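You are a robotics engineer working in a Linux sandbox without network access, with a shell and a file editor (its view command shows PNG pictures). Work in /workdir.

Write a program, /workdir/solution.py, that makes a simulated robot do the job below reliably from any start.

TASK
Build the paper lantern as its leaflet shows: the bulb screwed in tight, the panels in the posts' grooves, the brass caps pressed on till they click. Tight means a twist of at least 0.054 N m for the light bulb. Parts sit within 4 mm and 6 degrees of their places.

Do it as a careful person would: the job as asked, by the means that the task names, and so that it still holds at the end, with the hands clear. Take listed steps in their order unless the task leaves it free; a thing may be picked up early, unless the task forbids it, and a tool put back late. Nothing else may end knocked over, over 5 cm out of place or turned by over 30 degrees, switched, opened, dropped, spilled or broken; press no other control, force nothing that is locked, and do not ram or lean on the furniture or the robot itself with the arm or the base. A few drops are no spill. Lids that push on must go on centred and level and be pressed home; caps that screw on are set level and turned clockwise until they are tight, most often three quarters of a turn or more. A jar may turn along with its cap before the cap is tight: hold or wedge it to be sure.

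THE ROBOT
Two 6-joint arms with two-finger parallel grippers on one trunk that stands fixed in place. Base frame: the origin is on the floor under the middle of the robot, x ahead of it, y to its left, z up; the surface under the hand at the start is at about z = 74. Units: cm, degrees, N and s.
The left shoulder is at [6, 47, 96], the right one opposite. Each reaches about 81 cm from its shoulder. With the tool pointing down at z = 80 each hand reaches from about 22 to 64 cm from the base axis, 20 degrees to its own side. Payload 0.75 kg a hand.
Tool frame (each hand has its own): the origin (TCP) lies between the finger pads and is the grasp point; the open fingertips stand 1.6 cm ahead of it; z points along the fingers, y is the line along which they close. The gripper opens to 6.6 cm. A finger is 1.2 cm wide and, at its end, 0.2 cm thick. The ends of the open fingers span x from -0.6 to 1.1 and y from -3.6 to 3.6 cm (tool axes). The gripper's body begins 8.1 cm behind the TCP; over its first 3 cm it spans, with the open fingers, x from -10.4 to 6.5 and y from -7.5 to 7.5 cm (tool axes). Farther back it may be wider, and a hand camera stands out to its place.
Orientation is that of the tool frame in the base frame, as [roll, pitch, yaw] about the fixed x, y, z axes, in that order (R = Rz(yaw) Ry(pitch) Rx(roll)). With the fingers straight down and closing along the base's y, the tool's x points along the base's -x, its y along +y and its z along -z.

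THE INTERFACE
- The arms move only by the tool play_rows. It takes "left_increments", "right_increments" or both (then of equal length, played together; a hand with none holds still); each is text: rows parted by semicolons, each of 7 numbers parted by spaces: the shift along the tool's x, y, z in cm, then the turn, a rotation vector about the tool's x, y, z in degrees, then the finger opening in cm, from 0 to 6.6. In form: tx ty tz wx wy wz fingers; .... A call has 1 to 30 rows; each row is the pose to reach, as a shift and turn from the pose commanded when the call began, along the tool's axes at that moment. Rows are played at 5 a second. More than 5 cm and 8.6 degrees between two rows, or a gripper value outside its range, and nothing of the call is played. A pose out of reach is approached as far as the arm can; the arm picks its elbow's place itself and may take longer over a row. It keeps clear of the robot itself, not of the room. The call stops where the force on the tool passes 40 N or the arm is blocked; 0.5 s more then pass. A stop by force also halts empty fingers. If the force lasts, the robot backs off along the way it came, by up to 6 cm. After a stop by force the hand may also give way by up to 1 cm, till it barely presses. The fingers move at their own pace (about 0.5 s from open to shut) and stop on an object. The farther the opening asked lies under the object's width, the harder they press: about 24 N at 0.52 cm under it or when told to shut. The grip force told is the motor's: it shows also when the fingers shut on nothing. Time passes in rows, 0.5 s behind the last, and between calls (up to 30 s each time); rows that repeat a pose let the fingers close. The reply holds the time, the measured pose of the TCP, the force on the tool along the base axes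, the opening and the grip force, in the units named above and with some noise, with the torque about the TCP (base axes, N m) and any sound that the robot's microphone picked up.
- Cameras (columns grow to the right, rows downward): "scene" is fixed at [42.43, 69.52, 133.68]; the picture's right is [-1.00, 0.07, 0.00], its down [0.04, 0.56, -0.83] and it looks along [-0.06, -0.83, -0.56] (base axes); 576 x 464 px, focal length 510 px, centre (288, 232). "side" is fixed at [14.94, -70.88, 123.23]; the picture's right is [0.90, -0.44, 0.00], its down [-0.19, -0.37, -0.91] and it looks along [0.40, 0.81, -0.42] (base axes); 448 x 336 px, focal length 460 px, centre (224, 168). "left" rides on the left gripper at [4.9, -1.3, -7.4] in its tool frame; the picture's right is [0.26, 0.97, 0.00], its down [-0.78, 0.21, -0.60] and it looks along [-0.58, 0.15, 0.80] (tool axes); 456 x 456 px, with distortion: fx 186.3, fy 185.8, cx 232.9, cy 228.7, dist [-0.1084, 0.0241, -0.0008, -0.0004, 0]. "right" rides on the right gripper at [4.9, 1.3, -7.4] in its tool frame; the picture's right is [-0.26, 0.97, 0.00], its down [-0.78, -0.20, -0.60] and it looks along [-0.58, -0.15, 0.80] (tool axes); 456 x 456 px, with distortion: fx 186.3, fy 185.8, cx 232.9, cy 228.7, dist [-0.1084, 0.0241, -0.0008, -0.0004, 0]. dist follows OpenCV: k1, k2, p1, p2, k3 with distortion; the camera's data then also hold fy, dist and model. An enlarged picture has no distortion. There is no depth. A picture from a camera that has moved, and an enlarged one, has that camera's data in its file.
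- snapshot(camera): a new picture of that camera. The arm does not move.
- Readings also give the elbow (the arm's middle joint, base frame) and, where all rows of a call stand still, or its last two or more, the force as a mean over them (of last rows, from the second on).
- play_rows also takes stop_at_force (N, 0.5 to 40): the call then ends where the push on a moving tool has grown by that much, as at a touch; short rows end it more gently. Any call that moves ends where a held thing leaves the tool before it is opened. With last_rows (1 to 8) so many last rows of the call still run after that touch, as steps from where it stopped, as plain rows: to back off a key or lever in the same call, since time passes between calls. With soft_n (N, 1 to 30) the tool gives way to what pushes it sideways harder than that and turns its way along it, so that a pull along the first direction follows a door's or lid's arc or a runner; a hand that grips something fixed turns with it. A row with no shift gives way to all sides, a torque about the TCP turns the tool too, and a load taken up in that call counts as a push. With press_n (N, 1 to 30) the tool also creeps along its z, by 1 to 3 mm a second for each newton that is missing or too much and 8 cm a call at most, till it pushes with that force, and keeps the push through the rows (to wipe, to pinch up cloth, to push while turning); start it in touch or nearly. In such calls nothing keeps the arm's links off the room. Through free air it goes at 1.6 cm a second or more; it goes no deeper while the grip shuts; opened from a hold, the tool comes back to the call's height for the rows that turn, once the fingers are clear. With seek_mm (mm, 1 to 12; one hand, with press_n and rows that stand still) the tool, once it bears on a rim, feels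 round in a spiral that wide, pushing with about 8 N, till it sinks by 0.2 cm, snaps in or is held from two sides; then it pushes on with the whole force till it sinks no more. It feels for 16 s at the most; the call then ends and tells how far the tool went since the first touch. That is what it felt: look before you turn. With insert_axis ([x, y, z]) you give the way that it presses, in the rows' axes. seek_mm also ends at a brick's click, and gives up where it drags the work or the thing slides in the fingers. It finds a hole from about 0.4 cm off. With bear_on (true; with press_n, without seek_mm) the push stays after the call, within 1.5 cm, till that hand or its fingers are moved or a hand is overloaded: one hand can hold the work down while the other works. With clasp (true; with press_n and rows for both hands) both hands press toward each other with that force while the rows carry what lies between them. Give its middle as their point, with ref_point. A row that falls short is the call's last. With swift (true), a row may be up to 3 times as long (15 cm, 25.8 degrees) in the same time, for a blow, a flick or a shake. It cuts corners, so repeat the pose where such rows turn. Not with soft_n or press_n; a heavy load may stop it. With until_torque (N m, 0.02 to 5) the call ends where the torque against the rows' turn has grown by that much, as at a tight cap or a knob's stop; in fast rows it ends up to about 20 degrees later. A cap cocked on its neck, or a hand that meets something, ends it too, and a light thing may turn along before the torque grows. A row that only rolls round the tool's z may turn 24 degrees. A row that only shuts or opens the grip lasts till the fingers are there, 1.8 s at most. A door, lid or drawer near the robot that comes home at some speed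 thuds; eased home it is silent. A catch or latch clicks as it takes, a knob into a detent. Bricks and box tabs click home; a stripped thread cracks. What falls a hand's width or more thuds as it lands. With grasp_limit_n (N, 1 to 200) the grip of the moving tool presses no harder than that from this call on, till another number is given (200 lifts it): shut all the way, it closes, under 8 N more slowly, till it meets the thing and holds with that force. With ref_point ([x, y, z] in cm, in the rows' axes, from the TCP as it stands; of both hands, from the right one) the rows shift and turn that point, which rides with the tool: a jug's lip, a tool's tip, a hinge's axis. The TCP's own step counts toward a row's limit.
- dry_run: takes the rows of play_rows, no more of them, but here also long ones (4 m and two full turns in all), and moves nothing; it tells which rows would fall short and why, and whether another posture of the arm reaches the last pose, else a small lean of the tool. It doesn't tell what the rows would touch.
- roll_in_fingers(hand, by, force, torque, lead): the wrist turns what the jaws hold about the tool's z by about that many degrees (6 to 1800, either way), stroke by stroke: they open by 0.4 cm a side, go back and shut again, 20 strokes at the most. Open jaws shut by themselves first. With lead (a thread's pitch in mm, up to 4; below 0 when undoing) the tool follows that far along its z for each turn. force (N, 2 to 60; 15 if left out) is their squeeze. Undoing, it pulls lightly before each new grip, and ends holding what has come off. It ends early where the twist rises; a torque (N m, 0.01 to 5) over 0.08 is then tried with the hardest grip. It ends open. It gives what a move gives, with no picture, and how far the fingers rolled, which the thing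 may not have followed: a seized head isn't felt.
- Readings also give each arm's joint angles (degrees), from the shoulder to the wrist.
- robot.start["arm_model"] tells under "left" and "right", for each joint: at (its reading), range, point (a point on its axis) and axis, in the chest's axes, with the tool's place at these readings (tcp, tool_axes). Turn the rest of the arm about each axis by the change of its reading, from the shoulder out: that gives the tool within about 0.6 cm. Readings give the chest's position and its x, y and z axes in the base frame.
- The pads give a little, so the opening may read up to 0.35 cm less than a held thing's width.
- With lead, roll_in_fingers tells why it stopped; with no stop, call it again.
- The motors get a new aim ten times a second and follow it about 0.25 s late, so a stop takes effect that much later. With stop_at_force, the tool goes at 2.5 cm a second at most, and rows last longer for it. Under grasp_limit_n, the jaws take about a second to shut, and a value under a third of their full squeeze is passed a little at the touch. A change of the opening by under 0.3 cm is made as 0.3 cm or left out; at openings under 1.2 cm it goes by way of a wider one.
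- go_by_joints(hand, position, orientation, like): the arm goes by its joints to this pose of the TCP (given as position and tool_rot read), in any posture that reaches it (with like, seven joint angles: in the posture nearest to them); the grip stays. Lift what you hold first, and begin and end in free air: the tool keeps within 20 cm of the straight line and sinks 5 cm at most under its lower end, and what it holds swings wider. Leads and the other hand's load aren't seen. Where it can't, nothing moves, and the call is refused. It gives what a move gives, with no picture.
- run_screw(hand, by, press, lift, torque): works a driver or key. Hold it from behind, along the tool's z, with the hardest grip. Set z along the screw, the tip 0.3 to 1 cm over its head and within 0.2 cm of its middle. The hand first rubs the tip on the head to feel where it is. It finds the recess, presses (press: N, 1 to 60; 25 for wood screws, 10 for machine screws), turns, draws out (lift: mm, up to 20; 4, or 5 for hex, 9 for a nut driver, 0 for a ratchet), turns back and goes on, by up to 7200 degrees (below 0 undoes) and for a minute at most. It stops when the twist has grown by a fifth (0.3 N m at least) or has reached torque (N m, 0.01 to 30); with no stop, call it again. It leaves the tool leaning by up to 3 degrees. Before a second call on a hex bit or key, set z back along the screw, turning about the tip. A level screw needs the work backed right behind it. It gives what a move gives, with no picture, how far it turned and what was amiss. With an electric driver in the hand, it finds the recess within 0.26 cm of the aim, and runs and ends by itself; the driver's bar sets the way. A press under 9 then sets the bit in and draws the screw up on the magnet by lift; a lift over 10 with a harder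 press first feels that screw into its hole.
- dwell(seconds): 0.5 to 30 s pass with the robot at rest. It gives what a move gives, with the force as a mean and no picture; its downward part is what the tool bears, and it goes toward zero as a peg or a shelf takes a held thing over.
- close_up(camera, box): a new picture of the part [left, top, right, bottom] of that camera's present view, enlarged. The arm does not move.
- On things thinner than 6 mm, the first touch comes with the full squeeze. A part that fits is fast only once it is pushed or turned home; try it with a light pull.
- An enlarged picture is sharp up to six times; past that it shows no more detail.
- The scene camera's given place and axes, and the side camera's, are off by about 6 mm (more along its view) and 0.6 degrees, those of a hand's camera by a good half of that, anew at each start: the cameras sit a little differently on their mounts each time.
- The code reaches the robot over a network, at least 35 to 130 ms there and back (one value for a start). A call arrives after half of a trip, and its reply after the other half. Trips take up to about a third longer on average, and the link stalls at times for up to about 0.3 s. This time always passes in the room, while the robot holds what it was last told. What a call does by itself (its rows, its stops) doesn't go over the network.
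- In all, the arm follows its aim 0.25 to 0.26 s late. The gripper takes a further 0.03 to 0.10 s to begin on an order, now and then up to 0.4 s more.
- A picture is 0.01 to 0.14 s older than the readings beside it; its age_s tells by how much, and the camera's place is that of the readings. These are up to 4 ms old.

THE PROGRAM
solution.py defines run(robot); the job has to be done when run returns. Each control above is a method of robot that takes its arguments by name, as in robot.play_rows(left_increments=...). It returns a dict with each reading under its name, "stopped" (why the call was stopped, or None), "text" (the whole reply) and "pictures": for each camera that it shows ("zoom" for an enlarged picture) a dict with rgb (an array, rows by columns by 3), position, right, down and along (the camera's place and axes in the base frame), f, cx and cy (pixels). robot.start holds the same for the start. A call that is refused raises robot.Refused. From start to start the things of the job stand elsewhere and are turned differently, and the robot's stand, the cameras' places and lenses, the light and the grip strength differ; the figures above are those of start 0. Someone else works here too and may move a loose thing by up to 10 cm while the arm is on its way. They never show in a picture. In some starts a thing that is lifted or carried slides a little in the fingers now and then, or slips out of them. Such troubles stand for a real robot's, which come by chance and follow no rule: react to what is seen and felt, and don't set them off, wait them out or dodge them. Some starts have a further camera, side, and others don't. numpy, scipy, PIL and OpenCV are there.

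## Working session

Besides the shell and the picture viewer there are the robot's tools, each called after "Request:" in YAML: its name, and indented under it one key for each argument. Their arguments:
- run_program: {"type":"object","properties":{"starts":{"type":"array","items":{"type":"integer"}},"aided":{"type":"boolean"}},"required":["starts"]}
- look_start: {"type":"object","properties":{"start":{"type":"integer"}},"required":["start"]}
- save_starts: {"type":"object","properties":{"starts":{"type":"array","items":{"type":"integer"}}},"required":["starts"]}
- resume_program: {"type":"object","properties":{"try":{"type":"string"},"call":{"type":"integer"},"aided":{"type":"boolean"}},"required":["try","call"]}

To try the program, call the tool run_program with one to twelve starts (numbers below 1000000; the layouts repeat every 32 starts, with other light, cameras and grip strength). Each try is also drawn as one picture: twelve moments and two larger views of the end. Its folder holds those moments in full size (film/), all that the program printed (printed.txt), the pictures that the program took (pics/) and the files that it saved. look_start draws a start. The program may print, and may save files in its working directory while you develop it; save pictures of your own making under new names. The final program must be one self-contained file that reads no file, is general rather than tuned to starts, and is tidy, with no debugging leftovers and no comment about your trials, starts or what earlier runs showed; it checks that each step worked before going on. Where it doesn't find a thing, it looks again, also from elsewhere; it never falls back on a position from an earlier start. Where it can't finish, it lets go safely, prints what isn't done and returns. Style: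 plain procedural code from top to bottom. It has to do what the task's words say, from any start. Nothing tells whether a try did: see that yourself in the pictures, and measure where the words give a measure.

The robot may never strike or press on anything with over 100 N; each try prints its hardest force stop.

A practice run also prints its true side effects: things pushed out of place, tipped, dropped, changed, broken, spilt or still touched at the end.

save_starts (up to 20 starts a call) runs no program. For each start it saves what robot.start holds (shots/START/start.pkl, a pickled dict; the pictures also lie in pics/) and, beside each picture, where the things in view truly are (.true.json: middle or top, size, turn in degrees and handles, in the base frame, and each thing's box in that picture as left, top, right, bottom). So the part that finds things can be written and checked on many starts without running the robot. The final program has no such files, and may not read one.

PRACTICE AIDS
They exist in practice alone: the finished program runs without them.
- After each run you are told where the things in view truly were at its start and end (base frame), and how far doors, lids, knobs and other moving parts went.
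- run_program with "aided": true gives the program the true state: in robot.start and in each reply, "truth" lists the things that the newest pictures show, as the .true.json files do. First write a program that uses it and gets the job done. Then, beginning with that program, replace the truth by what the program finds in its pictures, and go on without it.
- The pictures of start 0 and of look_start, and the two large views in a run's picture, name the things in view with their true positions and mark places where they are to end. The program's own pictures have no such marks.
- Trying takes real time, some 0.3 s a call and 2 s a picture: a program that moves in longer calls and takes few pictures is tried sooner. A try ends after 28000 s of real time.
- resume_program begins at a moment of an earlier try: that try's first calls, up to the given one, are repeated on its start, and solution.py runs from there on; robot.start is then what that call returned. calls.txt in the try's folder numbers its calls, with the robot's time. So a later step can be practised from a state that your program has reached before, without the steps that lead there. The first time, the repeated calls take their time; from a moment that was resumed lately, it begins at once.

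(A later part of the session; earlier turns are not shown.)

```bash
cd /workdir && cat src/i_handling.py
```

```text
# ---------------------------------------------------------------- taking, carrying and letting go

WEIGHT = {"frame": 1.0, "base": 6.5}
RELAY_COST = 3.5
TABLE_EDGE = -8.0
RESTS = {"cap": np.r_[turn_z(all_round(12)) @ LYING["cap"], turn_z(all_round(12))],
         "bulb": turn_z(all_round(12)) @ LYING["bulb"], "frame": turn_z(all_round(12))}


def go_to(cell, hand, tool, **options):
    """Brings the tool to a pose through free air, with the other arm out of the way."""
    q = posture(shoulder(cell, hand), tool)
    make_room(cell, hand, [q])
    insist(travel(cell, hand, q, **options) or (
        travel(cell, OTHER[hand], PARKED[OTHER[hand]]) and travel(cell, hand, q, **options)), "no free way")


def widest_opening(cell, hand, name, tool, width):
    """An opening that leaves the fingers as much room outside as inside."""
    spares = np.arange(SPARE, 2.3, 0.2)
    free = clearance(cell, hand, np.array([tool] * len(spares)), width + spares, room(cell, [name]))
    return min(6.6, width + spares[np.argmax(np.minimum(free + 0.1, spares / 2) + 0.05 * spares)])


def reach_for(cell, hand, name, grip, width):
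    """Looks at a part once more from close by and puts the open fingers round it."""
    planned = pose_of(cell, name) @ grip
    go_to(cell, hand, planned @ shift(0, 0, -BACK), opening=widest_opening(cell, hand, name, planned, width), hold=1)
    seen = sharpen(cell, name, hand, [grip[:3, 3]], 0.12, [name], rounds=3)[name]
    if seen == 0 or (not seen and cell["parents"][name] is None):
        lose(cell, name)
    insist(seen, f"{name} is not where it was")
    tool = pose_of(cell, name) @ grip
    insist(np.linalg.norm(tool[:3, 3] - planned[:3, 3]) < 1.5, f"{name} has moved")
    make_room(cell, hand, [posture(shoulder(cell, hand), tool)])
    settle(cell, hand, tool @ shift(0, 0, -2.8), 0.25)
    settle(cell, hand, tool, 0.2, tries=2)
    if borne(cell, hand):
        cell["arms"][hand]["trim"] = np.zeros(6)
        go_straight(cell, hand, shift(0, 0, max((pose_of(cell, hand) - tool)[2, 3], 0) + 0.05) @ tool)


def shut_on(cell, hand, name, grip):
    """Shuts the fingers on the part between them, which is then taken to move with the hand."""
    holding = GRIPS[kind_of(name)]
    taken, held = holding["taken"][grip], holding["held"][grip]
    tool = pose_of(cell, name) @ taken
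    set_fingers(cell, hand, 0, grasp_limit_n=holding["squeeze"])
    miss = to_twist(inverse(pose_of(cell, hand)) @ tool) * (1, 0, 1, 0, 1, 0)
    if cell["parents"][name] in (None, "racks"):
        cell["rested"][name] = cell["poses"][name], cell["parents"][name]
    set_frame(cell, name, from_twist(miss) @ inverse(held), doubt(0.01, 0.1), hand)
    loosen(cell, name, slide_doubt(cell, name, 0.15, 2))
    if kind_of(name) in LYING:
        askew = max(abs(held[2, 1]), abs(taken[2, 1] - held[2, 1]))
        loosen(cell, name, doubt(0.03, (2, 2, 4 + 30 * askew * (askew < 0.7)), held))
    cell["arms"][hand].update(holds=name, lift=WEIGHT.get(name, 0))


def take_hold(cell, hand, name, grip):
    taken, width = (GRIPS[kind_of(name)][key][grip] for key in ("taken", "width"))
    cell["tried"] = cell["tried"][-3:] + [(hand, pose_of(cell, name) @ taken)]
    reach_for(cell, hand, name, taken, width)
    shut_on(cell, hand, name, grip)


def lift(cell, hand, rise):
    """Lifts what the hand has taken, and looks how it sits in the fingers."""
    go_straight(cell, hand, shift(0, 0, rise) @ pose_of(cell, hand), 1.2, hold=1)
    line_up(cell, hand, None, shape_of(cell["arms"][hand]["holds"])["boxes"][0], 0.25)


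def pick_up(cell, hand, name, grip):
    rise = lift_for(cell, name)
    take_hold(cell, hand, name, grip)
    lift(cell, hand, rise)
    cell["tried"] = []


def let_go(cell, hand, pose, covariance, parent=None):
    """Opens the fingers and draws back. The part is taken to be at this pose."""
    arm = cell["arms"][hand]
    name, tool = arm["holds"], pose_of(cell, hand)
    arm.update(holds=None, lift=0)
    set_frame(cell, name, pose, covariance, parent)
    set_fingers(cell, hand, widest_opening(cell, hand, name, tool, arm["width"] + 0.2))
    go_straight(cell, hand, tool @ shift(0, 0, -BACK))


def tool_for(cell, hand, place):
    """The tool's pose that brings the held part to a place."""
    return place @ inverse(cell["poses"][cell["arms"][hand]["holds"]])


def bring_over(cell, hand, place, rise=LIFT):
    go_to(cell, hand, tool_for(cell, hand, shift(0, 0, rise) @ place), hold=1)
    make_room(cell, hand, [posture(shoulder(cell, hand), tool_for(cell, hand, place))])


def hover(cell, hand, place, tolerance=0.2, tries=3):
    """Brings the held part to a place in free air."""
    settle(cell, hand, tool_for(cell, hand, place), tolerance, cell["poses"][cell["arms"][hand]["holds"]][:3, 3], tries)


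def ease_in(cell, hand, *steps, pace=0.8):
    """Goes on through places of the held part, each with the force that it exerts if it is held up there."""
    return push(cell, hand, [(tool_for(cell, hand, place), force) for place, force in steps], pace)


def line_up(cell, hand, onto, points, tolerance, others=(), afresh=False):
    """Looks at the held part, and at what it goes onto, till some points of it are known well against that.

    Where the cameras at hand do not suffice, the other hand comes to look. Afresh, the hand's own camera,
    which may have mistaken an edge, is asked last. A part that may lie anywhere can be put down unseen.
    """
    name = cell["arms"][hand]["holds"]
    loosen(cell, name, slide_doubt(cell, name, 0.15, 3))
    if onto:
        loosen(cell, "base", doubt((0.1, 0.1, 0), (0, 0, 0.7)))
    names = [onto] * bool(onto) + list(others) + [name]
    working = grown(arm_at(cell, hand, joints(cell, hand)), 5)
    if afresh:
        loosen(cell, name, slide_doubt(cell, name, 0.6, 8))
        sharpen(cell, name, onto, points, tolerance, names, OTHER[hand], working, 3, [hand + " camera"])
    seen = sharpen(cell, name, onto, points, tolerance, names)
    if not seen[name]:
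        loosen(cell, name, slide_doubt(cell, name, 0.5, 20))
    if not seen[name] or seen.get(onto) == 0 or point_doubt(cell, onto, name, points) > 2 * tolerance:
        again = sharpen(cell, name, onto, points, tolerance, names, OTHER[hand], working, 3)
        if onto == "base" and seen[onto] == again[onto] == 0:
            lose(cell, onto)
        insist(onto not in cell["lost"], "the base has moved")
        insist(seen[name] or again[name] or (not onto and kind_of(name) in RESTS), f"{name} is not seen in the hand")


def on_table(cell):
    return [name for name in parts(cell, "base", *RESTS) if cell["parents"][name] is None]


def lower_onto(cell, hand, place):
    """Brings the held part down on a free place."""
    name = cell["arms"][hand]["holds"]
    check_places(cell, [other for other in on_table(cell) if np.linalg.norm((pose_of(cell, other) - place)[:2, 3])
                        < 11 + sum(np.abs(shape_of(part)["boxes"][..., :2]).max() for part in (name, other))])
    others = box_list(GROUND[1:] + loose_bodies(cell, ["racks"] * (kind_of(name) not in RESTS)))
    insist(gaps([(place[None], shape_of(name)["boxes"])], others)[0] > 0, f"the place for {name} is taken")
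    bring_over(cell, hand, place)
    line_up(cell, hand, None, [(0, 0, 0)], 0.2)
    hover(cell, hand, shift(0, 0, 1.2) @ place, 0.3)
    ease_in(cell, hand, (place, -(1 + cell["arms"][hand]["lift"]) * Z))


def put_down(cell, hand, place):
    name = cell["arms"][hand]["holds"]
    lower_onto(cell, hand, place)
    let_go(cell, hand, place, resting_doubt(name, place, 0.4, 6))
    sharpen(cell, name, hand, [(0, 0, 0)], 0.15, [name], rounds=2)


def regrip(cell, hand, grip, place):
    """Stands the held part on the table and shifts the fingers on it, opened so little that it cannot fall."""
    arm = cell["arms"][hand]
    name = arm["holds"]
    lower_onto(cell, hand, place)
    upright = levelled(pose_of(cell, name), place[2, 3])
    upright[:2, 3] += (pose_of(cell, hand)[:2, 3] - upright[:2, 3]) @ np.outer(*[pose_of(cell, hand)[:2, 1]] * 2)
    arm["holds"] = None
    set_frame(cell, name, upright, resting_doubt(name, upright, 0.2, 2))
    set_fingers(cell, hand, arm["width"] + 0.8)
    go_straight(cell, hand, upright @ GRIPS[kind_of(name)]["taken"][grip], 0.8)
    shut_on(cell, hand, name, grip)
    lift(cell, hand, LIFT)


def table_spots(cell, step):
    """Points of the table before the leaflets that things may be put on."""
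    return apply(pose_of(cell, "racks"), grid_points(np.arange(-5, 27, step), np.arange(-39, 9, step), [0]))


def resting_places(cell, name, margin, count):
    """Some poses at which a part may be put down, a margin away from everything else."""
    places = (shift(*table_spots(cell, 1.5).T)[:, None] @ RESTS.get(kind_of(name), turn_z(all_round(12)))).reshape(-1, 4, 4)
    places = cell["random"].permutation(places)[:5 * count]
    fixed = box_list(cell["scenery"] + loose_bodies(cell, [name]) + cell["reserved"])
    return places[gaps([(places, shape_of(name)["boxes"])], fixed, margin + 0.1) > margin][:count]


def onward_ease(cell, name, places, goals, worth, rise):
    """For each of the places, how easily a part gets from there to one of the goals, each of which has a worth."""
    loose, results = as_if_loose(cell, name), []
    for hand in HANDS:
        at_goal = ease(loose, hand, name, goals, "held", worth[:, None] - GRIPS[kind_of(name)]["cost"], rise, 2000).max(0)
        results.append(ease(loose, hand, name, places, "taken", at_goal, most=3000).max(1))
    return np.max(results, 0) - RELAY_COST


def best_relay(cell, name, goals, later):
    """The best move to a place on the table, from where the part gets to a goal in a later cell, by further places or not."""
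    best, taking = (-np.inf, None, None, None), [ease_of_taking(cell, hand, name) for hand in HANDS]
    for margin, count, further in ((4, 300, 0), (2.5, 500, 0), (1.5, 800, 1), (1, 1200, 2)):
        enough = best[0] > np.max(taking) - (3 + further) * RELAY_COST or np.max(taking) == -np.inf
        places = [] if enough else resting_places(cell, name, margin, count)
        if len(places):
            putting = np.array([ease(cell, hand, name, places, "held", before, most=2000) for hand, before in zip(HANDS, taking)])
            worth = onward_ease(later, name, places, goals, np.zeros(len(goals)), RISE[kind_of(name)])
            for _ in range(further):
                worth = np.maximum(worth, onward_ease(later, name, places, places, worth - RELAY_COST, LIFT))
            near_edge = np.maximum(TABLE_EDGE + 11 - (inverse(pose_of(cell, "racks")) @ places)[:, 0, 3], 0)
            scores = putting + (worth - near_edge / 4)[:, None]
            hand, k, grip = np.unravel_index(np.argmax(scores), scores.shape)
            best = max(best, (scores[hand, k, grip], HANDS[hand], grip, places[k]), key=lambda move: move[0])
    return best


def best_regrip(cell, name, goals):
    """The best place on the table to stand a held post or panel on, and the grip near the present one to change to."""
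    hand, grips, loose = holder_of(cell, name), GRIPS[kind_of(name)], as_if_loose(cell, name)
    change, places = cell["poses"][name] @ grips["taken"], resting_places(cell, name, 2.5, 400)
    near = (np.linalg.norm(change[:, :3, 3], axis=1) < 2.5) & (change[:, 1, 1] > 0.9)
    before = np.where(near, -grips["cost"], -np.inf) - drop_costs(goals)[:, None]
    at_goal = ease(loose, hand, name, goals, "held", before, RISE[kind_of(name)]).max(0)
    scores = ease(loose, hand, name, places, "taken", ease(cell, hand, name, places, "held", 0) + at_goal)
    k, grip = np.unravel_index(np.argmax(scores), scores.shape)
    return scores[k, grip] - 2 * RELAY_COST, hand, grip, places[k]


def fetch(cell, name, goals):
    """Takes a part so that it can be brought to one of the goals, if need be by way of a place on the table.

    Gives the hand that has it and the goal's index.
    """
    kind = kind_of(name)
    for _ in range(10):
        locate_lost(cell)
        holder = holder_of(cell, name)
        score, hand, grip, goal = best_move(cell, name, goals, drop_costs(goals), RISE[kind])
        relay = (-np.inf,)
        if kind in RESTS and score < -1.5 * RELAY_COST:
            relay = best_relay(cell, name, goals, cell)
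        elif holder and score < -LAST_RESORT:
            relay = best_regrip(cell, name, goals)
        if holder and relay[0] > score and kind in RESTS:
            put_down(cell, holder, relay[3])
        elif holder and relay[0] > score:
            regrip(cell, holder, *relay[2:])
        elif holder and score > -np.inf:
            return holder, goal
        elif holder:
            tools = tool_for(cell, holder, goals)
            free = np.minimum(clearance(cell, holder, tools, cell["arms"][holder]["width"], room(cell)),
                              10 * joint_room(posture(shoulder(cell, holder), tools)))
            insist(free.max() > -0.2, f"{name} is held so that it cannot be put anywhere")
            return holder, np.argmax(free)
        else:
            score, hand, grip = max((score, hand, grip), relay[:3], key=lambda move: move[0])
            insist(score > -np.inf, f"{name} is out of reach")
            pick_up(cell, hand, name, grip)
    raise RuntimeError(f"{name} cannot be brought to its place")
```

```bash
cd /workdir && cat src/j_steps.py
```

```text
# ---------------------------------------------------------------- the bulb

def depth_at(cell, name, place):
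    """How far the origin of a part lies below a place."""
    return -(inverse(place) @ pose_of(cell, name))[2, 3]


def set_bulb(cell, name, _):
    hand, k = fetch(cell, name, seat(cell, GOALS["bulb"][0]))
    goal = GOALS["bulb"][0][k]
    bring_over(cell, hand, seat(cell, goal), 4)
    for attempt in range(5):
        line_up(cell, hand, "base", [(0, 0, 0)], 0.08, afresh=attempt > 0)
        hover(cell, hand, shift(0, 0, 1.4) @ seat(cell, goal), 0.15)
        ease_in(cell, hand, (seat(cell, goal), -2 * Z))
        line_up(cell, hand, "base", [(0, 0, 0)], 0.15)
        offset = (inverse(seat(cell, goal)) @ pose_of(cell, name))[:3, 3]
        if offset[2] < 0.45 and np.hypot(*offset[:2]) < 0.45:
            let_go(cell, hand, goal, doubt(0.1, 4), "base")
            return
        ease_in(cell, hand, (shift(0, 0, 3) @ seat(cell, goal), 0 * Z))
    raise RuntimeError("the bulb does not go into its socket")


def free_stroke(cell, hand, place):
    """The longest turn of the wrist, upright over a place, that has room: its angle and the tool's pose at its start."""
    rolls = np.arange(-150, 151, 10) * DEG
    qs = posture(shoulder(cell, hand), place @ tool_turn(0, 0)) + np.zeros((len(rolls), 1))
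    qs[:, 5] = rolls
    tools = forward(shoulder(cell, hand), qs)
    free = (joint_room(qs) > 0) & (clearance(cell, hand, shift(0, 0, -1.2) @ tools, 5.4, room(cell, ["bulb"])) > 0.8)
    length, _, first = max((np.argmin(np.r_[free[k:k + 19], False]), -abs(k - 6), k) for k in range(len(rolls)))
    return (length - 1) * 10 * DEG, tools[first]


def roll_wrist(cell, hand, angle, hold=0):
    """Turns the last joint alone. Gives the robot's reply."""
    angles = np.r_[np.linspace(0, angle, int(abs(angle) / (15 * DEG)) + 2)[1:], [angle] * hold]
    return play(cell, hand, cell["arms"][hand]["aim"] + np.outer(angles, np.eye(6)[5]))


def turn_bulb(cell, hand, stroke):
    """One stroke, in short steps where the thread may end. Tells whether the bulb held against the fingers.

    The hand bears down while it turns; otherwise the thread would lift the base and turn it along.
    """
    arm = cell["arms"][hand]
    arm.update(goal=joints(cell, hand), trim=np.zeros(6))
    push(cell, hand, [(pose_of(cell, hand), -3 * Z)])
    first, width, felt = arm["aim"][5], arm["width"], 0
    step = (cell["poses"]["bulb"][2, 3] - BULB_TIGHT - 0.15) / BULB_LEAD * 2 * np.pi
    while felt < 2 and first + stroke - arm["aim"][5] > 2 * DEG:
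        step = min(max(step, 20 * DEG) if not felt else 6 * DEG, first + stroke - arm["aim"][5])
        reply = roll_wrist(cell, hand, step, hold=1)
        slipped = bool(reply["stopped"]) or arm["width"] < width - 0.35
        felt, step = 2 * slipped + (felt + 1) * (reply[hand + "_ft_torque"][2] > 0.11), 0
    eased = arm["aim"] + give(cell, hand, link_poses(shoulder(cell, hand), joints(cell, hand)), 4 * Z)
    play(cell, hand, eased[None])
    set_fingers(cell, hand, 5.4)
    roll_wrist(cell, hand, first - arm["aim"][5])
    return felt >= 2


def screw_bulb(cell):
    """Turns the bulb stroke by stroke, till it is down on its socket and the wrist feels it hold."""
    locate_lost(cell)
    over = shift(*apply(pose_of(cell, "bulb"), (0, 0, 5.6)))
    hand = max(HANDS, key=lambda hand: free_stroke(cell, hand, over)[0] + joint_room(
        posture(shoulder(cell, hand), over @ tool_turn(0, 0)) * (1, 1, 1, 1, 1, 0)))
    stroke, tool = free_stroke(cell, hand, over)
    insist(stroke > 0, "there is no room to turn the bulb")
    reach_for(cell, hand, "bulb", inverse(pose_of(cell, "bulb")) @ tool, 3.6)
    holds, idle = 0, 0
    for _ in range(int(14 * np.pi / stroke)):
        tool[:3, 3] = apply(pose_of(cell, "bulb"), (0, 0, 5.4))
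        miss = pose_of(cell, hand)[:3, 3] - tool[:3, 3]
        if np.hypot(*miss[:2]) > 0.2 or abs(miss[2]) > 0.5:
            settle(cell, hand, tool, 0.2, tries=2)
        set_fingers(cell, hand, 0, grasp_limit_n=min(12 + 2 * idle, 16))
        insist(cell["arms"][hand]["width"] > 2.5, "the bulb is not between the fingers")
        holds = (holds + 1) * turn_bulb(cell, hand, stroke)
        loosen(cell, "base", doubt((0.1, 0.1, 0), (0, 0, 3)))
        loosen(cell, "bulb", doubt((0.02, 0.02, 0.2), (1.5, 1.5, 0)))
        seen = sharpen(cell, "bulb", "base", [(0, 0, 7)], 0.06, ["base", "bulb"])
        if seen["base"] == 0 and not find_turned(cell):
            lose(cell, "base")
        insist(seen["bulb"] and not cell["lost"], "the bulb is not seen on the base")
        above = cell["poses"]["bulb"][2, 3] - BULB_TIGHT
        idle += above < 0.1
        if holds and above < 0.14 * holds:
            go_straight(cell, hand, shift(0, 0, BACK) @ pose_of(cell, hand))
            return
    raise RuntimeError("the bulb does not get tight")


# ---------------------------------------------------------------- the posts

def tipped_post(hole, side, inset, height):
    """A post that leans toward one corner of its hole, its lowest point inset from that corner and at a height."""
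    lowest = np.r_[0.8 * side, 0]
    lean = from_twist(np.r_[0, 0, 0, 8 * DEG * unit(np.cross(Z, lowest))])
    return hole @ shift(*(0.8 - inset) * side, height) @ lean @ shift(*-lowest)


def tipping_sides(cell, hand, hole):
    """The two corners of a hole that lie toward the hand, the one that leaves the arm more room first."""
    toward = CORNERS[np.argsort(CORNERS @ (inverse(hole) @ tool_for(cell, hand, hole))[:2, 2])[:2]]
    tools = tool_for(cell, hand, np.array([tipped_post(hole, side, 0.3, 1.6) for side in toward]))
    free = clearance(cell, hand, tools, 1.6, room(cell)) + np.minimum(joint_room(posture(shoulder(cell, hand), tools)), 0.1) * 10
    return toward[np.argsort(-free)[[0, int(free.min() > 0.5)]]]


def set_post(cell, name, corner):
    """Dips a corner of the post's foot into the hole, draws it into the hole's corner and rights the post there."""
    for attempt in range(8):
        hand, _ = fetch(cell, name, seat(cell, GOALS["post"][corner]))
        hole = seat(cell, post_place(corner))
        bring_over(cell, hand, hole, 5)
        side = tipping_sides(cell, hand, hole)[attempt % 2]
        go_straight(cell, hand, tool_for(cell, hand, tipped_post(hole, side, 0.3, 3)), hold=1)
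        line_up(cell, hand, "base", [(0, 0, 0)], 0.06, afresh=attempt > 1)
        hole = seat(cell, post_place(corner))
        draw = hole[:3, :2] @ unit(side)
        hover(cell, hand, tipped_post(hole, side, 0.3, 2.5))
        ease_in(cell, hand, (tipped_post(hole, side, 0.25, 1.85), -0.8 * Z),
                (tipped_post(hole, side, 0, 1.6), 0.8 * draw - 1.2 * Z))
        ease_in(cell, hand, (shift(0, 0, 1.5) @ hole, 0.4 * draw - 1.5 * Z))
        if depth_at(cell, name, hole) > -1.65:
            ease_in(cell, hand, (shift(0, 0, 0.8) @ hole, -1.5 * Z))
        if depth_at(cell, name, hole) > -1.2:
            ease_in(cell, hand, (hole, -3 * Z))
            line_up(cell, hand, "base", [(0, 0, 0)], 0.15)
            if abs(depth_at(cell, name, seat(cell, post_place(corner)))) < 0.4:
                let_go(cell, hand, post_place(corner), doubt((0.03, 0.03, 0.1), (0.7, 0.7, 1)), "base")
                return
        ease_in(cell, hand, (shift(0, 0, 3.5 + depth_at(cell, name, hole)) @ pose_of(cell, name), 0 * Z))
    raise RuntimeError(f"{name} does not go into its hole")


# ---------------------------------------------------------------- the panels
# The grooves are hardly wider than a panel, but a post rocks in its hole and rights itself. So an
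# edge of the panel tips a post over a little and slides along it, till the groove falls onto the edge.

PANEL_FEET = [(PANEL_HALF, 0, 0), (-PANEL_HALF, 0, 0)]
SWING = 11 * DEG


def rocking_posts(cell, corners):
    """The posts at these corners; they may have rocked since they were last seen."""
    posts = [cell["fitted"]["post", corner % 4] for corner in corners]
    for post in posts:
        loosen(cell, post, doubt((0.02, 0.02, 0), (0.8, 0.8, 1)))
    return posts


def in_grooves(cell, hand, side):
    """Whether both posts stand as close to the held panel as they can only with its edges in their grooves."""
    posts = rocking_posts(cell, (side, side + 1))
    line_up(cell, hand, "base", PANEL_FEET, 0.06, posts)
    feet = apply(pose_of(cell, cell["arms"][hand]["holds"]), PANEL_FEET)
    return all(np.abs(apply(inverse(pose_of(cell, post)), feet)[:, :2]).max(1).min() < 0.74 for post in posts)


def slide_panel(cell, hand, side, flip, end, ways, pace):
    ease_in(cell, hand, *[(seat(cell, panel_place(side, flip, *way, end)), 0 * Z) for way in ways], pace=pace)


def latch_panel(cell, hand, side, flip, end, sweep, afresh):
    """Brings one edge into its groove from the side, swings the other in and lets the second post fall onto it."""
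    low, slot = GROOVE_TOP - 1.2, (cell, hand, side, flip, end)
    bring_over(cell, hand, seat(cell, panel_place(side, flip, -0.6, 0, OVER_PINS, SWING, end)), 0.7)
    line_up(cell, hand, "base", PANEL_FEET, 0.08, rocking_posts(cell, (side, side + 1)), afresh)
    hover(cell, hand, seat(cell, panel_place(side, flip, -0.6, 0, GROOVE_TOP + 0.8, SWING, end)))
    slide_panel(*slot, [(-0.6, 0, low, SWING)], 0.8)
    slide_panel(*slot, [(0.1, across, low, SWING) for across in (0, sweep, -sweep, 0)], 0.25)
    slide_panel(*slot, [(0.6, 0, low, SWING), (0.6, 0, low, 0)], 0.5)
    for height in (low, low - 1):
        slide_panel(*slot, [(0, across, height, 0) for across in (0, sweep, -sweep, 0)], 0.25)
        if in_grooves(cell, hand, side):
            return True
        if pose_of(cell, cell["arms"][hand]["holds"])[2, 2] < np.cos(6 * DEG):
            break
    return False


def height_over_base(cell, name):
    return apply(inverse(pose_of(cell, "base")) @ pose_of(cell, name), PANEL_FEET)[:, 2].min() - BASE_TOP


def lower_panel(cell, hand, goal):
    """Slides the panel down its grooves. Tells whether nothing held it up, or only the base."""
    name = cell["arms"][hand]["holds"]
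    for height in (8, 4, 0):
        place = seat(cell, shift(0, 0, max(BASE_TOP + height - goal[2, 3], 0)) @ goal)
        ease_in(cell, hand, (place, -Z * (height == 0)), pace=1.0)
        if depth_at(cell, name, place) < -0.7:
            ease_in(cell, hand, (shift(0, 0, -depth_at(cell, name, place)) @ place, 0 * Z))
            line_up(cell, hand, "base", PANEL_FEET, 0.1)
            return height_over_base(cell, name) < 0.4
    return True


def set_panel(cell, name, side):
    for attempt in range(6):
        hand, k = fetch(cell, name, seat(cell, GOALS["panel"][side]))
        flip = k % 2
        ends = sorted((1, -1), key=lambda end: -joint_room(posture(shoulder(cell, hand), tool_for(
            cell, hand, seat(cell, panel_place(side, flip, -0.6, 0, OVER_PINS, SWING, end))))))
        end, sweep = ends[attempt // 2 % 2], 0.4 + 0.1 * (attempt % 2)
        latched = latch_panel(cell, hand, side, flip, end, sweep, attempt > 1)
        if latched and lower_panel(cell, hand, GOALS["panel"][side][k]):
            let_go(cell, hand, panel_place(side, flip), doubt((0.1, 0.05, 0.3), (0.7, 0.3, 0.3)), "base")
            return
        rise = OVER_PINS + 0.7 - height_over_base(cell, name)
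        ease_in(cell, hand, (shift(0, 0, rise) @ pose_of(cell, name), 0 * Z), pace=1.0)
    raise RuntimeError(f"{name} does not go into its grooves")


# ---------------------------------------------------------------- the top frame

FRAME_HOLES = np.c_[PITCH * CORNERS, np.zeros(4)]


def over_pins(cell, place, posts):
    """The place, shifted and turned to where the posts' pins really are."""
    tips = apply(inverse(place), [apply(pose_of(cell, post), (0, 0, POST_TIP)) for post in posts])[:, :2]
    holes = PITCH * np.sign(tips)
    twist = (holes[:, 0] * tips[:, 1] - holes[:, 1] * tips[:, 0]).sum() / (holes ** 2).sum()
    return place @ flat_pose(*tips.mean(0), twist, 0)


def set_top_frame(cell, name, _):
    hand, k = fetch(cell, name, seat(cell, GOALS["frame"][0]))
    goal = GOALS["frame"][0][k]
    bring_over(cell, hand, seat(cell, goal))
    for attempt in range(6):
        posts = rocking_posts(cell, range(4))
        line_up(cell, hand, "base", FRAME_HOLES, 0.07, posts, attempt > 1)
        place = over_pins(cell, seat(cell, goal), posts)
        hover(cell, hand, shift(0, 0, 2.7) @ place, 0.12, 4)
        ease_in(cell, hand, (shift(0, 0, 1.2) @ place, 0 * Z), pace=0.4)
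        if depth_at(cell, name, place) > -1.7:
            ease_in(cell, hand, (place, -2 * Z), pace=0.5)
            line_up(cell, hand, "base", FRAME_HOLES, 0.15)
            if np.abs(apply(inverse(seat(cell, goal)) @ pose_of(cell, name), FRAME_HOLES)[:, 2]).max() < 0.7:
                let_go(cell, hand, goal, doubt((0.2, 0.2, 0.1), (0.5, 0.5, 1.5)), "base")
                return
        ease_in(cell, hand, (shift(0, 0, 4) @ place, 0 * Z))
    raise RuntimeError("the frame does not go onto the pins")


# ---------------------------------------------------------------- the caps

def on_frame(cell, goal):
    """A cap's goal, shifted to the hole of the frame where that really is."""
    place = seat(cell, goal)
    holes = apply(pose_of(cell, "frame"), FRAME_HOLES + PLATE * Z)
    place[:3, 3] = holes[np.argmin(np.linalg.norm(holes - place[:3, 3], axis=1))]
    return place


def let_sway(cell):
    loosen(cell, "frame", doubt((0.15, 0.15, 0.01), (0.1, 0.1, 0.7)))


def set_cap(cell, name, corner):
    hand, k = fetch(cell, name, seat(cell, GOALS["cap"][corner]))
    goal = GOALS["cap"][corner][k]
    bring_over(cell, hand, seat(cell, goal), RISE["cap"])
    for attempt in range(6):
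        let_sway(cell)
        line_up(cell, hand, "frame", [(0, 0, 0)], 0.06, afresh=attempt > 1)
        hover(cell, hand, shift(0, 0, 1.6) @ on_frame(cell, goal), 0.12, 4)
        ease_in(cell, hand, (shift(0, 0, 0.5) @ on_frame(cell, goal), -1.5 * Z), pace=0.5)
        let_sway(cell)
        line_up(cell, hand, "frame", [(0, 0, 0)], 0.1)
        offset = pose_of(cell, name)[:3, 3] - on_frame(cell, goal)[:3, 3]
        if offset[2] < 0.6 and np.hypot(*offset[:2]) < 0.5:
            place = inverse(pose_of(cell, "frame")) @ shift(0, 0, 0.2) @ on_frame(cell, goal)
            let_go(cell, hand, place, doubt((0.06, 0.06, 0.15), 2), "frame")
            return
        ease_in(cell, hand, (shift(0, 0, RISE["cap"]) @ on_frame(cell, goal), 0 * Z))
    raise RuntimeError(f"{name} does not go onto its pin")


def pressing_pose(cell, name):
    """The hand, its pose and its opening with which the fingertips straddle a cap's knob.

    The hand leans only toward one of its fingers, so that the knob cannot slide out from between them.
    """
    azimuth, lean, roll = combinations(all_round(24), np.array([-7, 0, 7]) * DEG, np.arange(-45, 46, 7.5) * DEG)
    knob = apply(pose_of(cell, name), KNOB_HEIGHT * Z)
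    spread = np.maximum(np.abs(roll), 22 * DEG) + cell["random"].uniform(0, 7 * DEG)
    tools = shift(*knob) @ tool_turn(azimuth, lean) @ turn_x(roll) @ shift(-TIPS[0], 0, -TIPS[2] - KNOB * np.cos(spread))
    costs, options = (lean / (5 * DEG)) ** 2 + (roll / (20 * DEG)) ** 2 + cell["random"].uniform(0, 0.5, len(roll)), []
    for hand in HANDS:
        qs = posture(shoulder(cell, hand), tools)
        scores = reach_ease(cell, hand, tools, 1.5, 25 * DEG) - costs - joint_travel(cell, hand, qs) / 200
        for k in np.flatnonzero(np.isfinite(scores) & (clearance(cell, hand, tools, 1.6, room(cell, [name])) > 0.5)):
            bending = (torques(link_poses(shoulder(cell, hand), qs[k]), knob, 20 * Z) / STIFFNESS)[3:]
            options.append((scores[k] - np.linalg.norm(bending) / (2 * DEG), hand, k))
    insist(options, f"{name} is out of reach")
    _, hand, k = max(options)
    return hand, tools[k], 2 * KNOB * np.sin(spread[k])


def bear_on_cap(cell, name):
    """Presses on a cap with the fingertips, harder step by step and without drifting, till it snaps."""
    hand, tool, opening = pressing_pose(cell, name)
    grip, snaps = inverse(pose_of(cell, name)) @ tool, cell["snaps"]
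    let_sway(cell)
    reach_for(cell, hand, name, grip @ shift(0, 0, -1), 0.5)
    set_fingers(cell, hand, opening)
    tool = pose_of(cell, name) @ grip
    push(cell, hand, [(tool, 1.5 * tool[:3, 2])], 0.5)
    rest, against = apply(tool, TIPS), np.zeros(3)
    for force in range(5, 33, 3):
        stopped = push(cell, hand, [(shift(*against) @ tool, -force * Z)], 0.6)["stopped"]
        drift = apply(pose_of(cell, hand), TIPS) - rest
        if cell["snaps"] > snaps or stopped or drift[2] < -0.9:
            break
        against = np.clip(against - drift * (0.7, 0.7, 0), -1, 1)
    if drift[2] < -0.7:
        restate_aim(cell, hand)
    else:
        push(cell, hand, [(tool, 0 * Z)], 1.0)
    set_fingers(cell, hand, 2.6)
    go_straight(cell, hand, tool @ shift(0, 0, -3))


def cap_gap(cell, name):
    """Looks how high a cap stands over the frame."""
    cell["poses"][name] = shift(0, 0, PLATE + 0.1 - cell["poses"][name][2, 3]) @ cell["poses"][name]
    let_sway(cell)
    loosen(cell, name, doubt((0.02, 0.02, 0.15), 1))
    sharpen(cell, name, "frame", [(0, 0, 0)], 0.025, ["frame", name], nearest_free_hand(cell, name), rounds=3)
    return cell["poses"][name][2, 3] - PLATE


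def press_caps(cell):
    """Presses on the caps till as many have been heard to snap as have been set, and they are seen to be down.

    A knock on the frame may pop off caps that were fast, so where snaps are missing any of them is doubtful.
    """
    caps = [name for (kind, _), name in cell["fitted"].items() if kind == "cap"]
    presses = dict.fromkeys(caps, 0)
    for attempt in range(4 + 3 * len(caps)):
        heard, name = cell["snaps"] >= len(caps), caps[-1]
        if attempt or heard:
            excess = {cap: cap_gap(cell, cap) - min(0.085 + 0.015 * count, 1 if heard else 0.09 * count - 0.1)
                      for cap, count in presses.items() if count or cap == name or not heard}
            name = max(excess, key=excess.get)
            if excess[name] < 0:
                cell["snaps"] = len(caps)
                return
        bear_on_cap(cell, name)
        presses[name] += 1
    raise RuntimeError("a cap has not clicked")
```

```bash
cd /workdir && cat src/l_job.py
```

```text
# ---------------------------------------------------------------- the job

SETTERS = {"bulb": set_bulb, "post": set_post, "panel": set_panel, "frame": set_top_frame, "cap": set_cap}


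def park(cell):
    for hand in HANDS:
        travel(cell, hand, PARKED[hand], opening=None if cell["arms"][hand]["holds"] else 6.6)


def find(cell, names):
    missing = find_parts(cell, [name for name in names if name not in cell["poses"]])
    insist(not missing, " and ".join(missing) + " not found")


def survey(cell):
    """Finds the kit, and learns from the base where the hands and the cameras really are."""
    persist(cell, find, ["base"])
    for camera in fixed_cameras(cell):
        look(cell, camera, ["base"], round_about(corners_of(cell, "base"), 3))
    persist(cell, find, ["racks"])
    set_scenery(cell)
    fill_racks(cell)
    for hand in HANDS:
        persist(cell, calibrate, hand)
        travel(cell, hand, PARKED[hand])
    persist(cell, locate_racks)
    persist(cell, read_grooves)
    park(cell)
    persist(cell, check_places, ["base"])
    check_cameras(cell)
    persist(cell, find, KIT)


def relay_guess(cell, names, goals):
    """For each part and seat, a guess at the ease by way of the table. It is harder where the hand has to change."""
    loose, kind = as_if_loose(cell, names[0]), kind_of(names[0])
    taking = np.array([[ease_of_taking(cell, hand, name).max() for hand in HANDS] for name in names])
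    setting = np.array([[ease(loose, hand, names[0], places, "held", -GRIPS[kind]["cost"], RISE[kind]).max() for hand in HANDS]
                        for places in goals])
    return (taking[:, None, :, None] + setting[:, None] - RELAY_COST * (5 - 3 * np.eye(2))).max((2, 3))


def easiest_order(cell, kind, names, seats):
    """The ease of fitting all these parts, and the part and the seat to begin with.

    Posts and panels that are fitted stand in the way of the next ones, so their order is thought through.
    Where it makes no odds, the posts that are far from the arms come first.
    """
    goals = [seat(cell, GOALS[kind][k]) for k in seats]
    moves = [[best_move(cell, name, places, drop_costs(places), RISE[kind]) for places in goals] for name in names]
    eases = np.array([[max(move[0], -HOPELESS) for move in row] for row in moves])
    if kind in RESTS and len(seats) > 1:
        eases = np.maximum(eases, relay_guess(cell, names, goals))
    hopes = {}
    for order in sorted(itertools.permutations(range(len(seats))), key=lambda order: eases[range(len(names)), order].sum()):
        hopes.update(dict.fromkeys(enumerate(order), eases[range(len(names)), order].sum()))
    best = (-np.inf,)
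    for n, k in sorted(hopes, key=lambda pair: -10 * hopes[pair] - eases[pair] / 3 - (kind == "post") * np.linalg.norm(
            goals[pair[1]][0, :2, 3] - SHOULDER[moves[pair[0]][pair[1]][1]][:2, 3])):
        if kind in RESTS or len(seats) == 1:
            return hopes[n, k], names[n], seats[k]
        if hopes[n, k] > best[0] + 2:
            later = copy_of(cell)
            later["poses"][names[n]], later["parents"][names[n]] = GOALS[kind][seats[k]][0], "base"
            rest = easiest_order(later, kind, names[:n] + names[n + 1:], seats[:k] + seats[k + 1:])[0]
            best = max(best, (eases[n, k] + rest, names[n], seats[k]))
    return best


def next_pair(cell, kind):
    """Which part to fit next, and at which seat. A part that has left its place keeps its seat."""
    names = [name for name in KIT if kind_of(name) == kind and name not in cell["fitted"].values()]
    seats = [k for k in range(len(GOALS[kind])) if (kind, k) not in cell["fitted"]]
    for name in names:
        if cell["parents"][name] not in (None, "racks"):
            return name, cell["bound for"]
    _, name, cell["bound for"] = easiest_order(cell, kind, names, seats)
    return name, cell["bound for"]


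def is_seated(cell, name, k):
    """Looks whether a part that has been let go of is at its seat. If it seems not to be, a hand looks again."""
    kind, parent, left_at = kind_of(name), cell["parents"][name], cell["poses"][name]
    for helper, tolerance in ((None, 0.1), (nearest_free_hand(cell, name), 0.04)):
        if helper:
            set_frame(cell, name, left_at, doubt(0.25, 2), parent)
        seen = sharpen(cell, name, parent, shape_of(name)["boxes"][0], tolerance, [parent, name], helper)[name]
        place = on_frame(cell, GOALS[kind][k][0]) if kind == "cap" else seat(cell, GOALS[kind][k][0])
        offset = inverse(place) @ pose_of(cell, name)
        aside, above = np.hypot(*offset[:2, 3]), abs(offset[2, 3])
        if seen and aside < (0.6 if kind in LYING else 0.4) and above < (0.6 if helper or kind in LYING else 0.3) and (
                offset[2, 2] > np.cos(10 * DEG)):
            return True
    if not seen:
        lose(cell, name)
    return False


def fit_next(cell, kind):
    locate_lost(cell)
    if kind == "frame" and not holder_of(cell, kind):
        make_way(cell)
    name, k = next_pair(cell, kind)
    SETTERS[kind](cell, name, k)
    insist(is_seated(cell, name, k), f"{name} is not at its seat")
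    cell["fitted"][kind, k] = name


def back_off(cell):
    """Opens empty hands and takes the hands out of close quarters."""
    for hand in HANDS:
        arm, tool = cell["arms"][hand], pose_of(cell, hand)
        if gaps(arm_at(cell, hand, joints(cell, hand)[None]), room(cell))[0] < 1:
            if not arm["holds"]:
                set_fingers(cell, hand, min(6.6, max(arm["opening"], arm["width"] + 1.2)))
            go_straight(cell, hand, shift(0, 0, 2) @ tool if arm["holds"] else tool @ shift(0, 0, -3))


def put_back(cell, kinds):
    """Puts a part of these kinds that a hand holds back where it came from."""
    for hand in HANDS:
        name = cell["arms"][hand]["holds"]
        if name and kind_of(name) in kinds:
            pose, parent = cell["rested"][name]
            put_down(cell, hand, pose_of(cell, parent) @ pose)


def persist(cell, step, *arguments):
    """Does a step, and begins it again where it meets trouble. Gives what the step gives."""
    for attempt in range(7):
        try:
            if attempt:
                back_off(cell)
            if attempt in (2, 4):
                put_back(cell, RESTS)
            if attempt in (3, 5):
                check_places(cell, on_table(cell))
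            return step(cell, *arguments)
        except (RuntimeError, cell["robot"].Refused) as trouble:
            print(f"Trouble: {trouble}.")
    raise RuntimeError("a step has failed again and again")


def build(cell, done):
    for hand in HANDS:
        restate_aim(cell, hand)
    set_scenery(cell)
    park(cell)
    survey(cell)
    site = choose_site(cell)
    persist(cell, set_base, site)
    for kind, seats in GOALS.items():
        for _ in seats:
            persist(cell, fit_next, kind)
            if kind == "cap":
                persist(cell, press_caps)
        if kind == "bulb":
            persist(cell, screw_bulb)
            persist(cell, keep_site, site)
        if kind == "frame":
            cell["snaps"] = 0
        if kind == "cap":
            park(cell)
            if cell["snaps"] < len(seats):
                persist(cell, press_caps)
        done.append(kind)


def run(robot):
    cell, done = start_cell(robot), []
    for stage, arguments in ((build, [done]), (put_back, [SHAPES]), (back_off, []), (park, [])):
        try:
            stage(cell, *arguments)
        except (RuntimeError, robot.Refused) as trouble:
            print(f"Stopped: {trouble}.")
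    left = [kind for kind in GOALS if kind not in done]
    print("Not done: " + ", ".join(left) + "." if left else "The lantern is built.")
```

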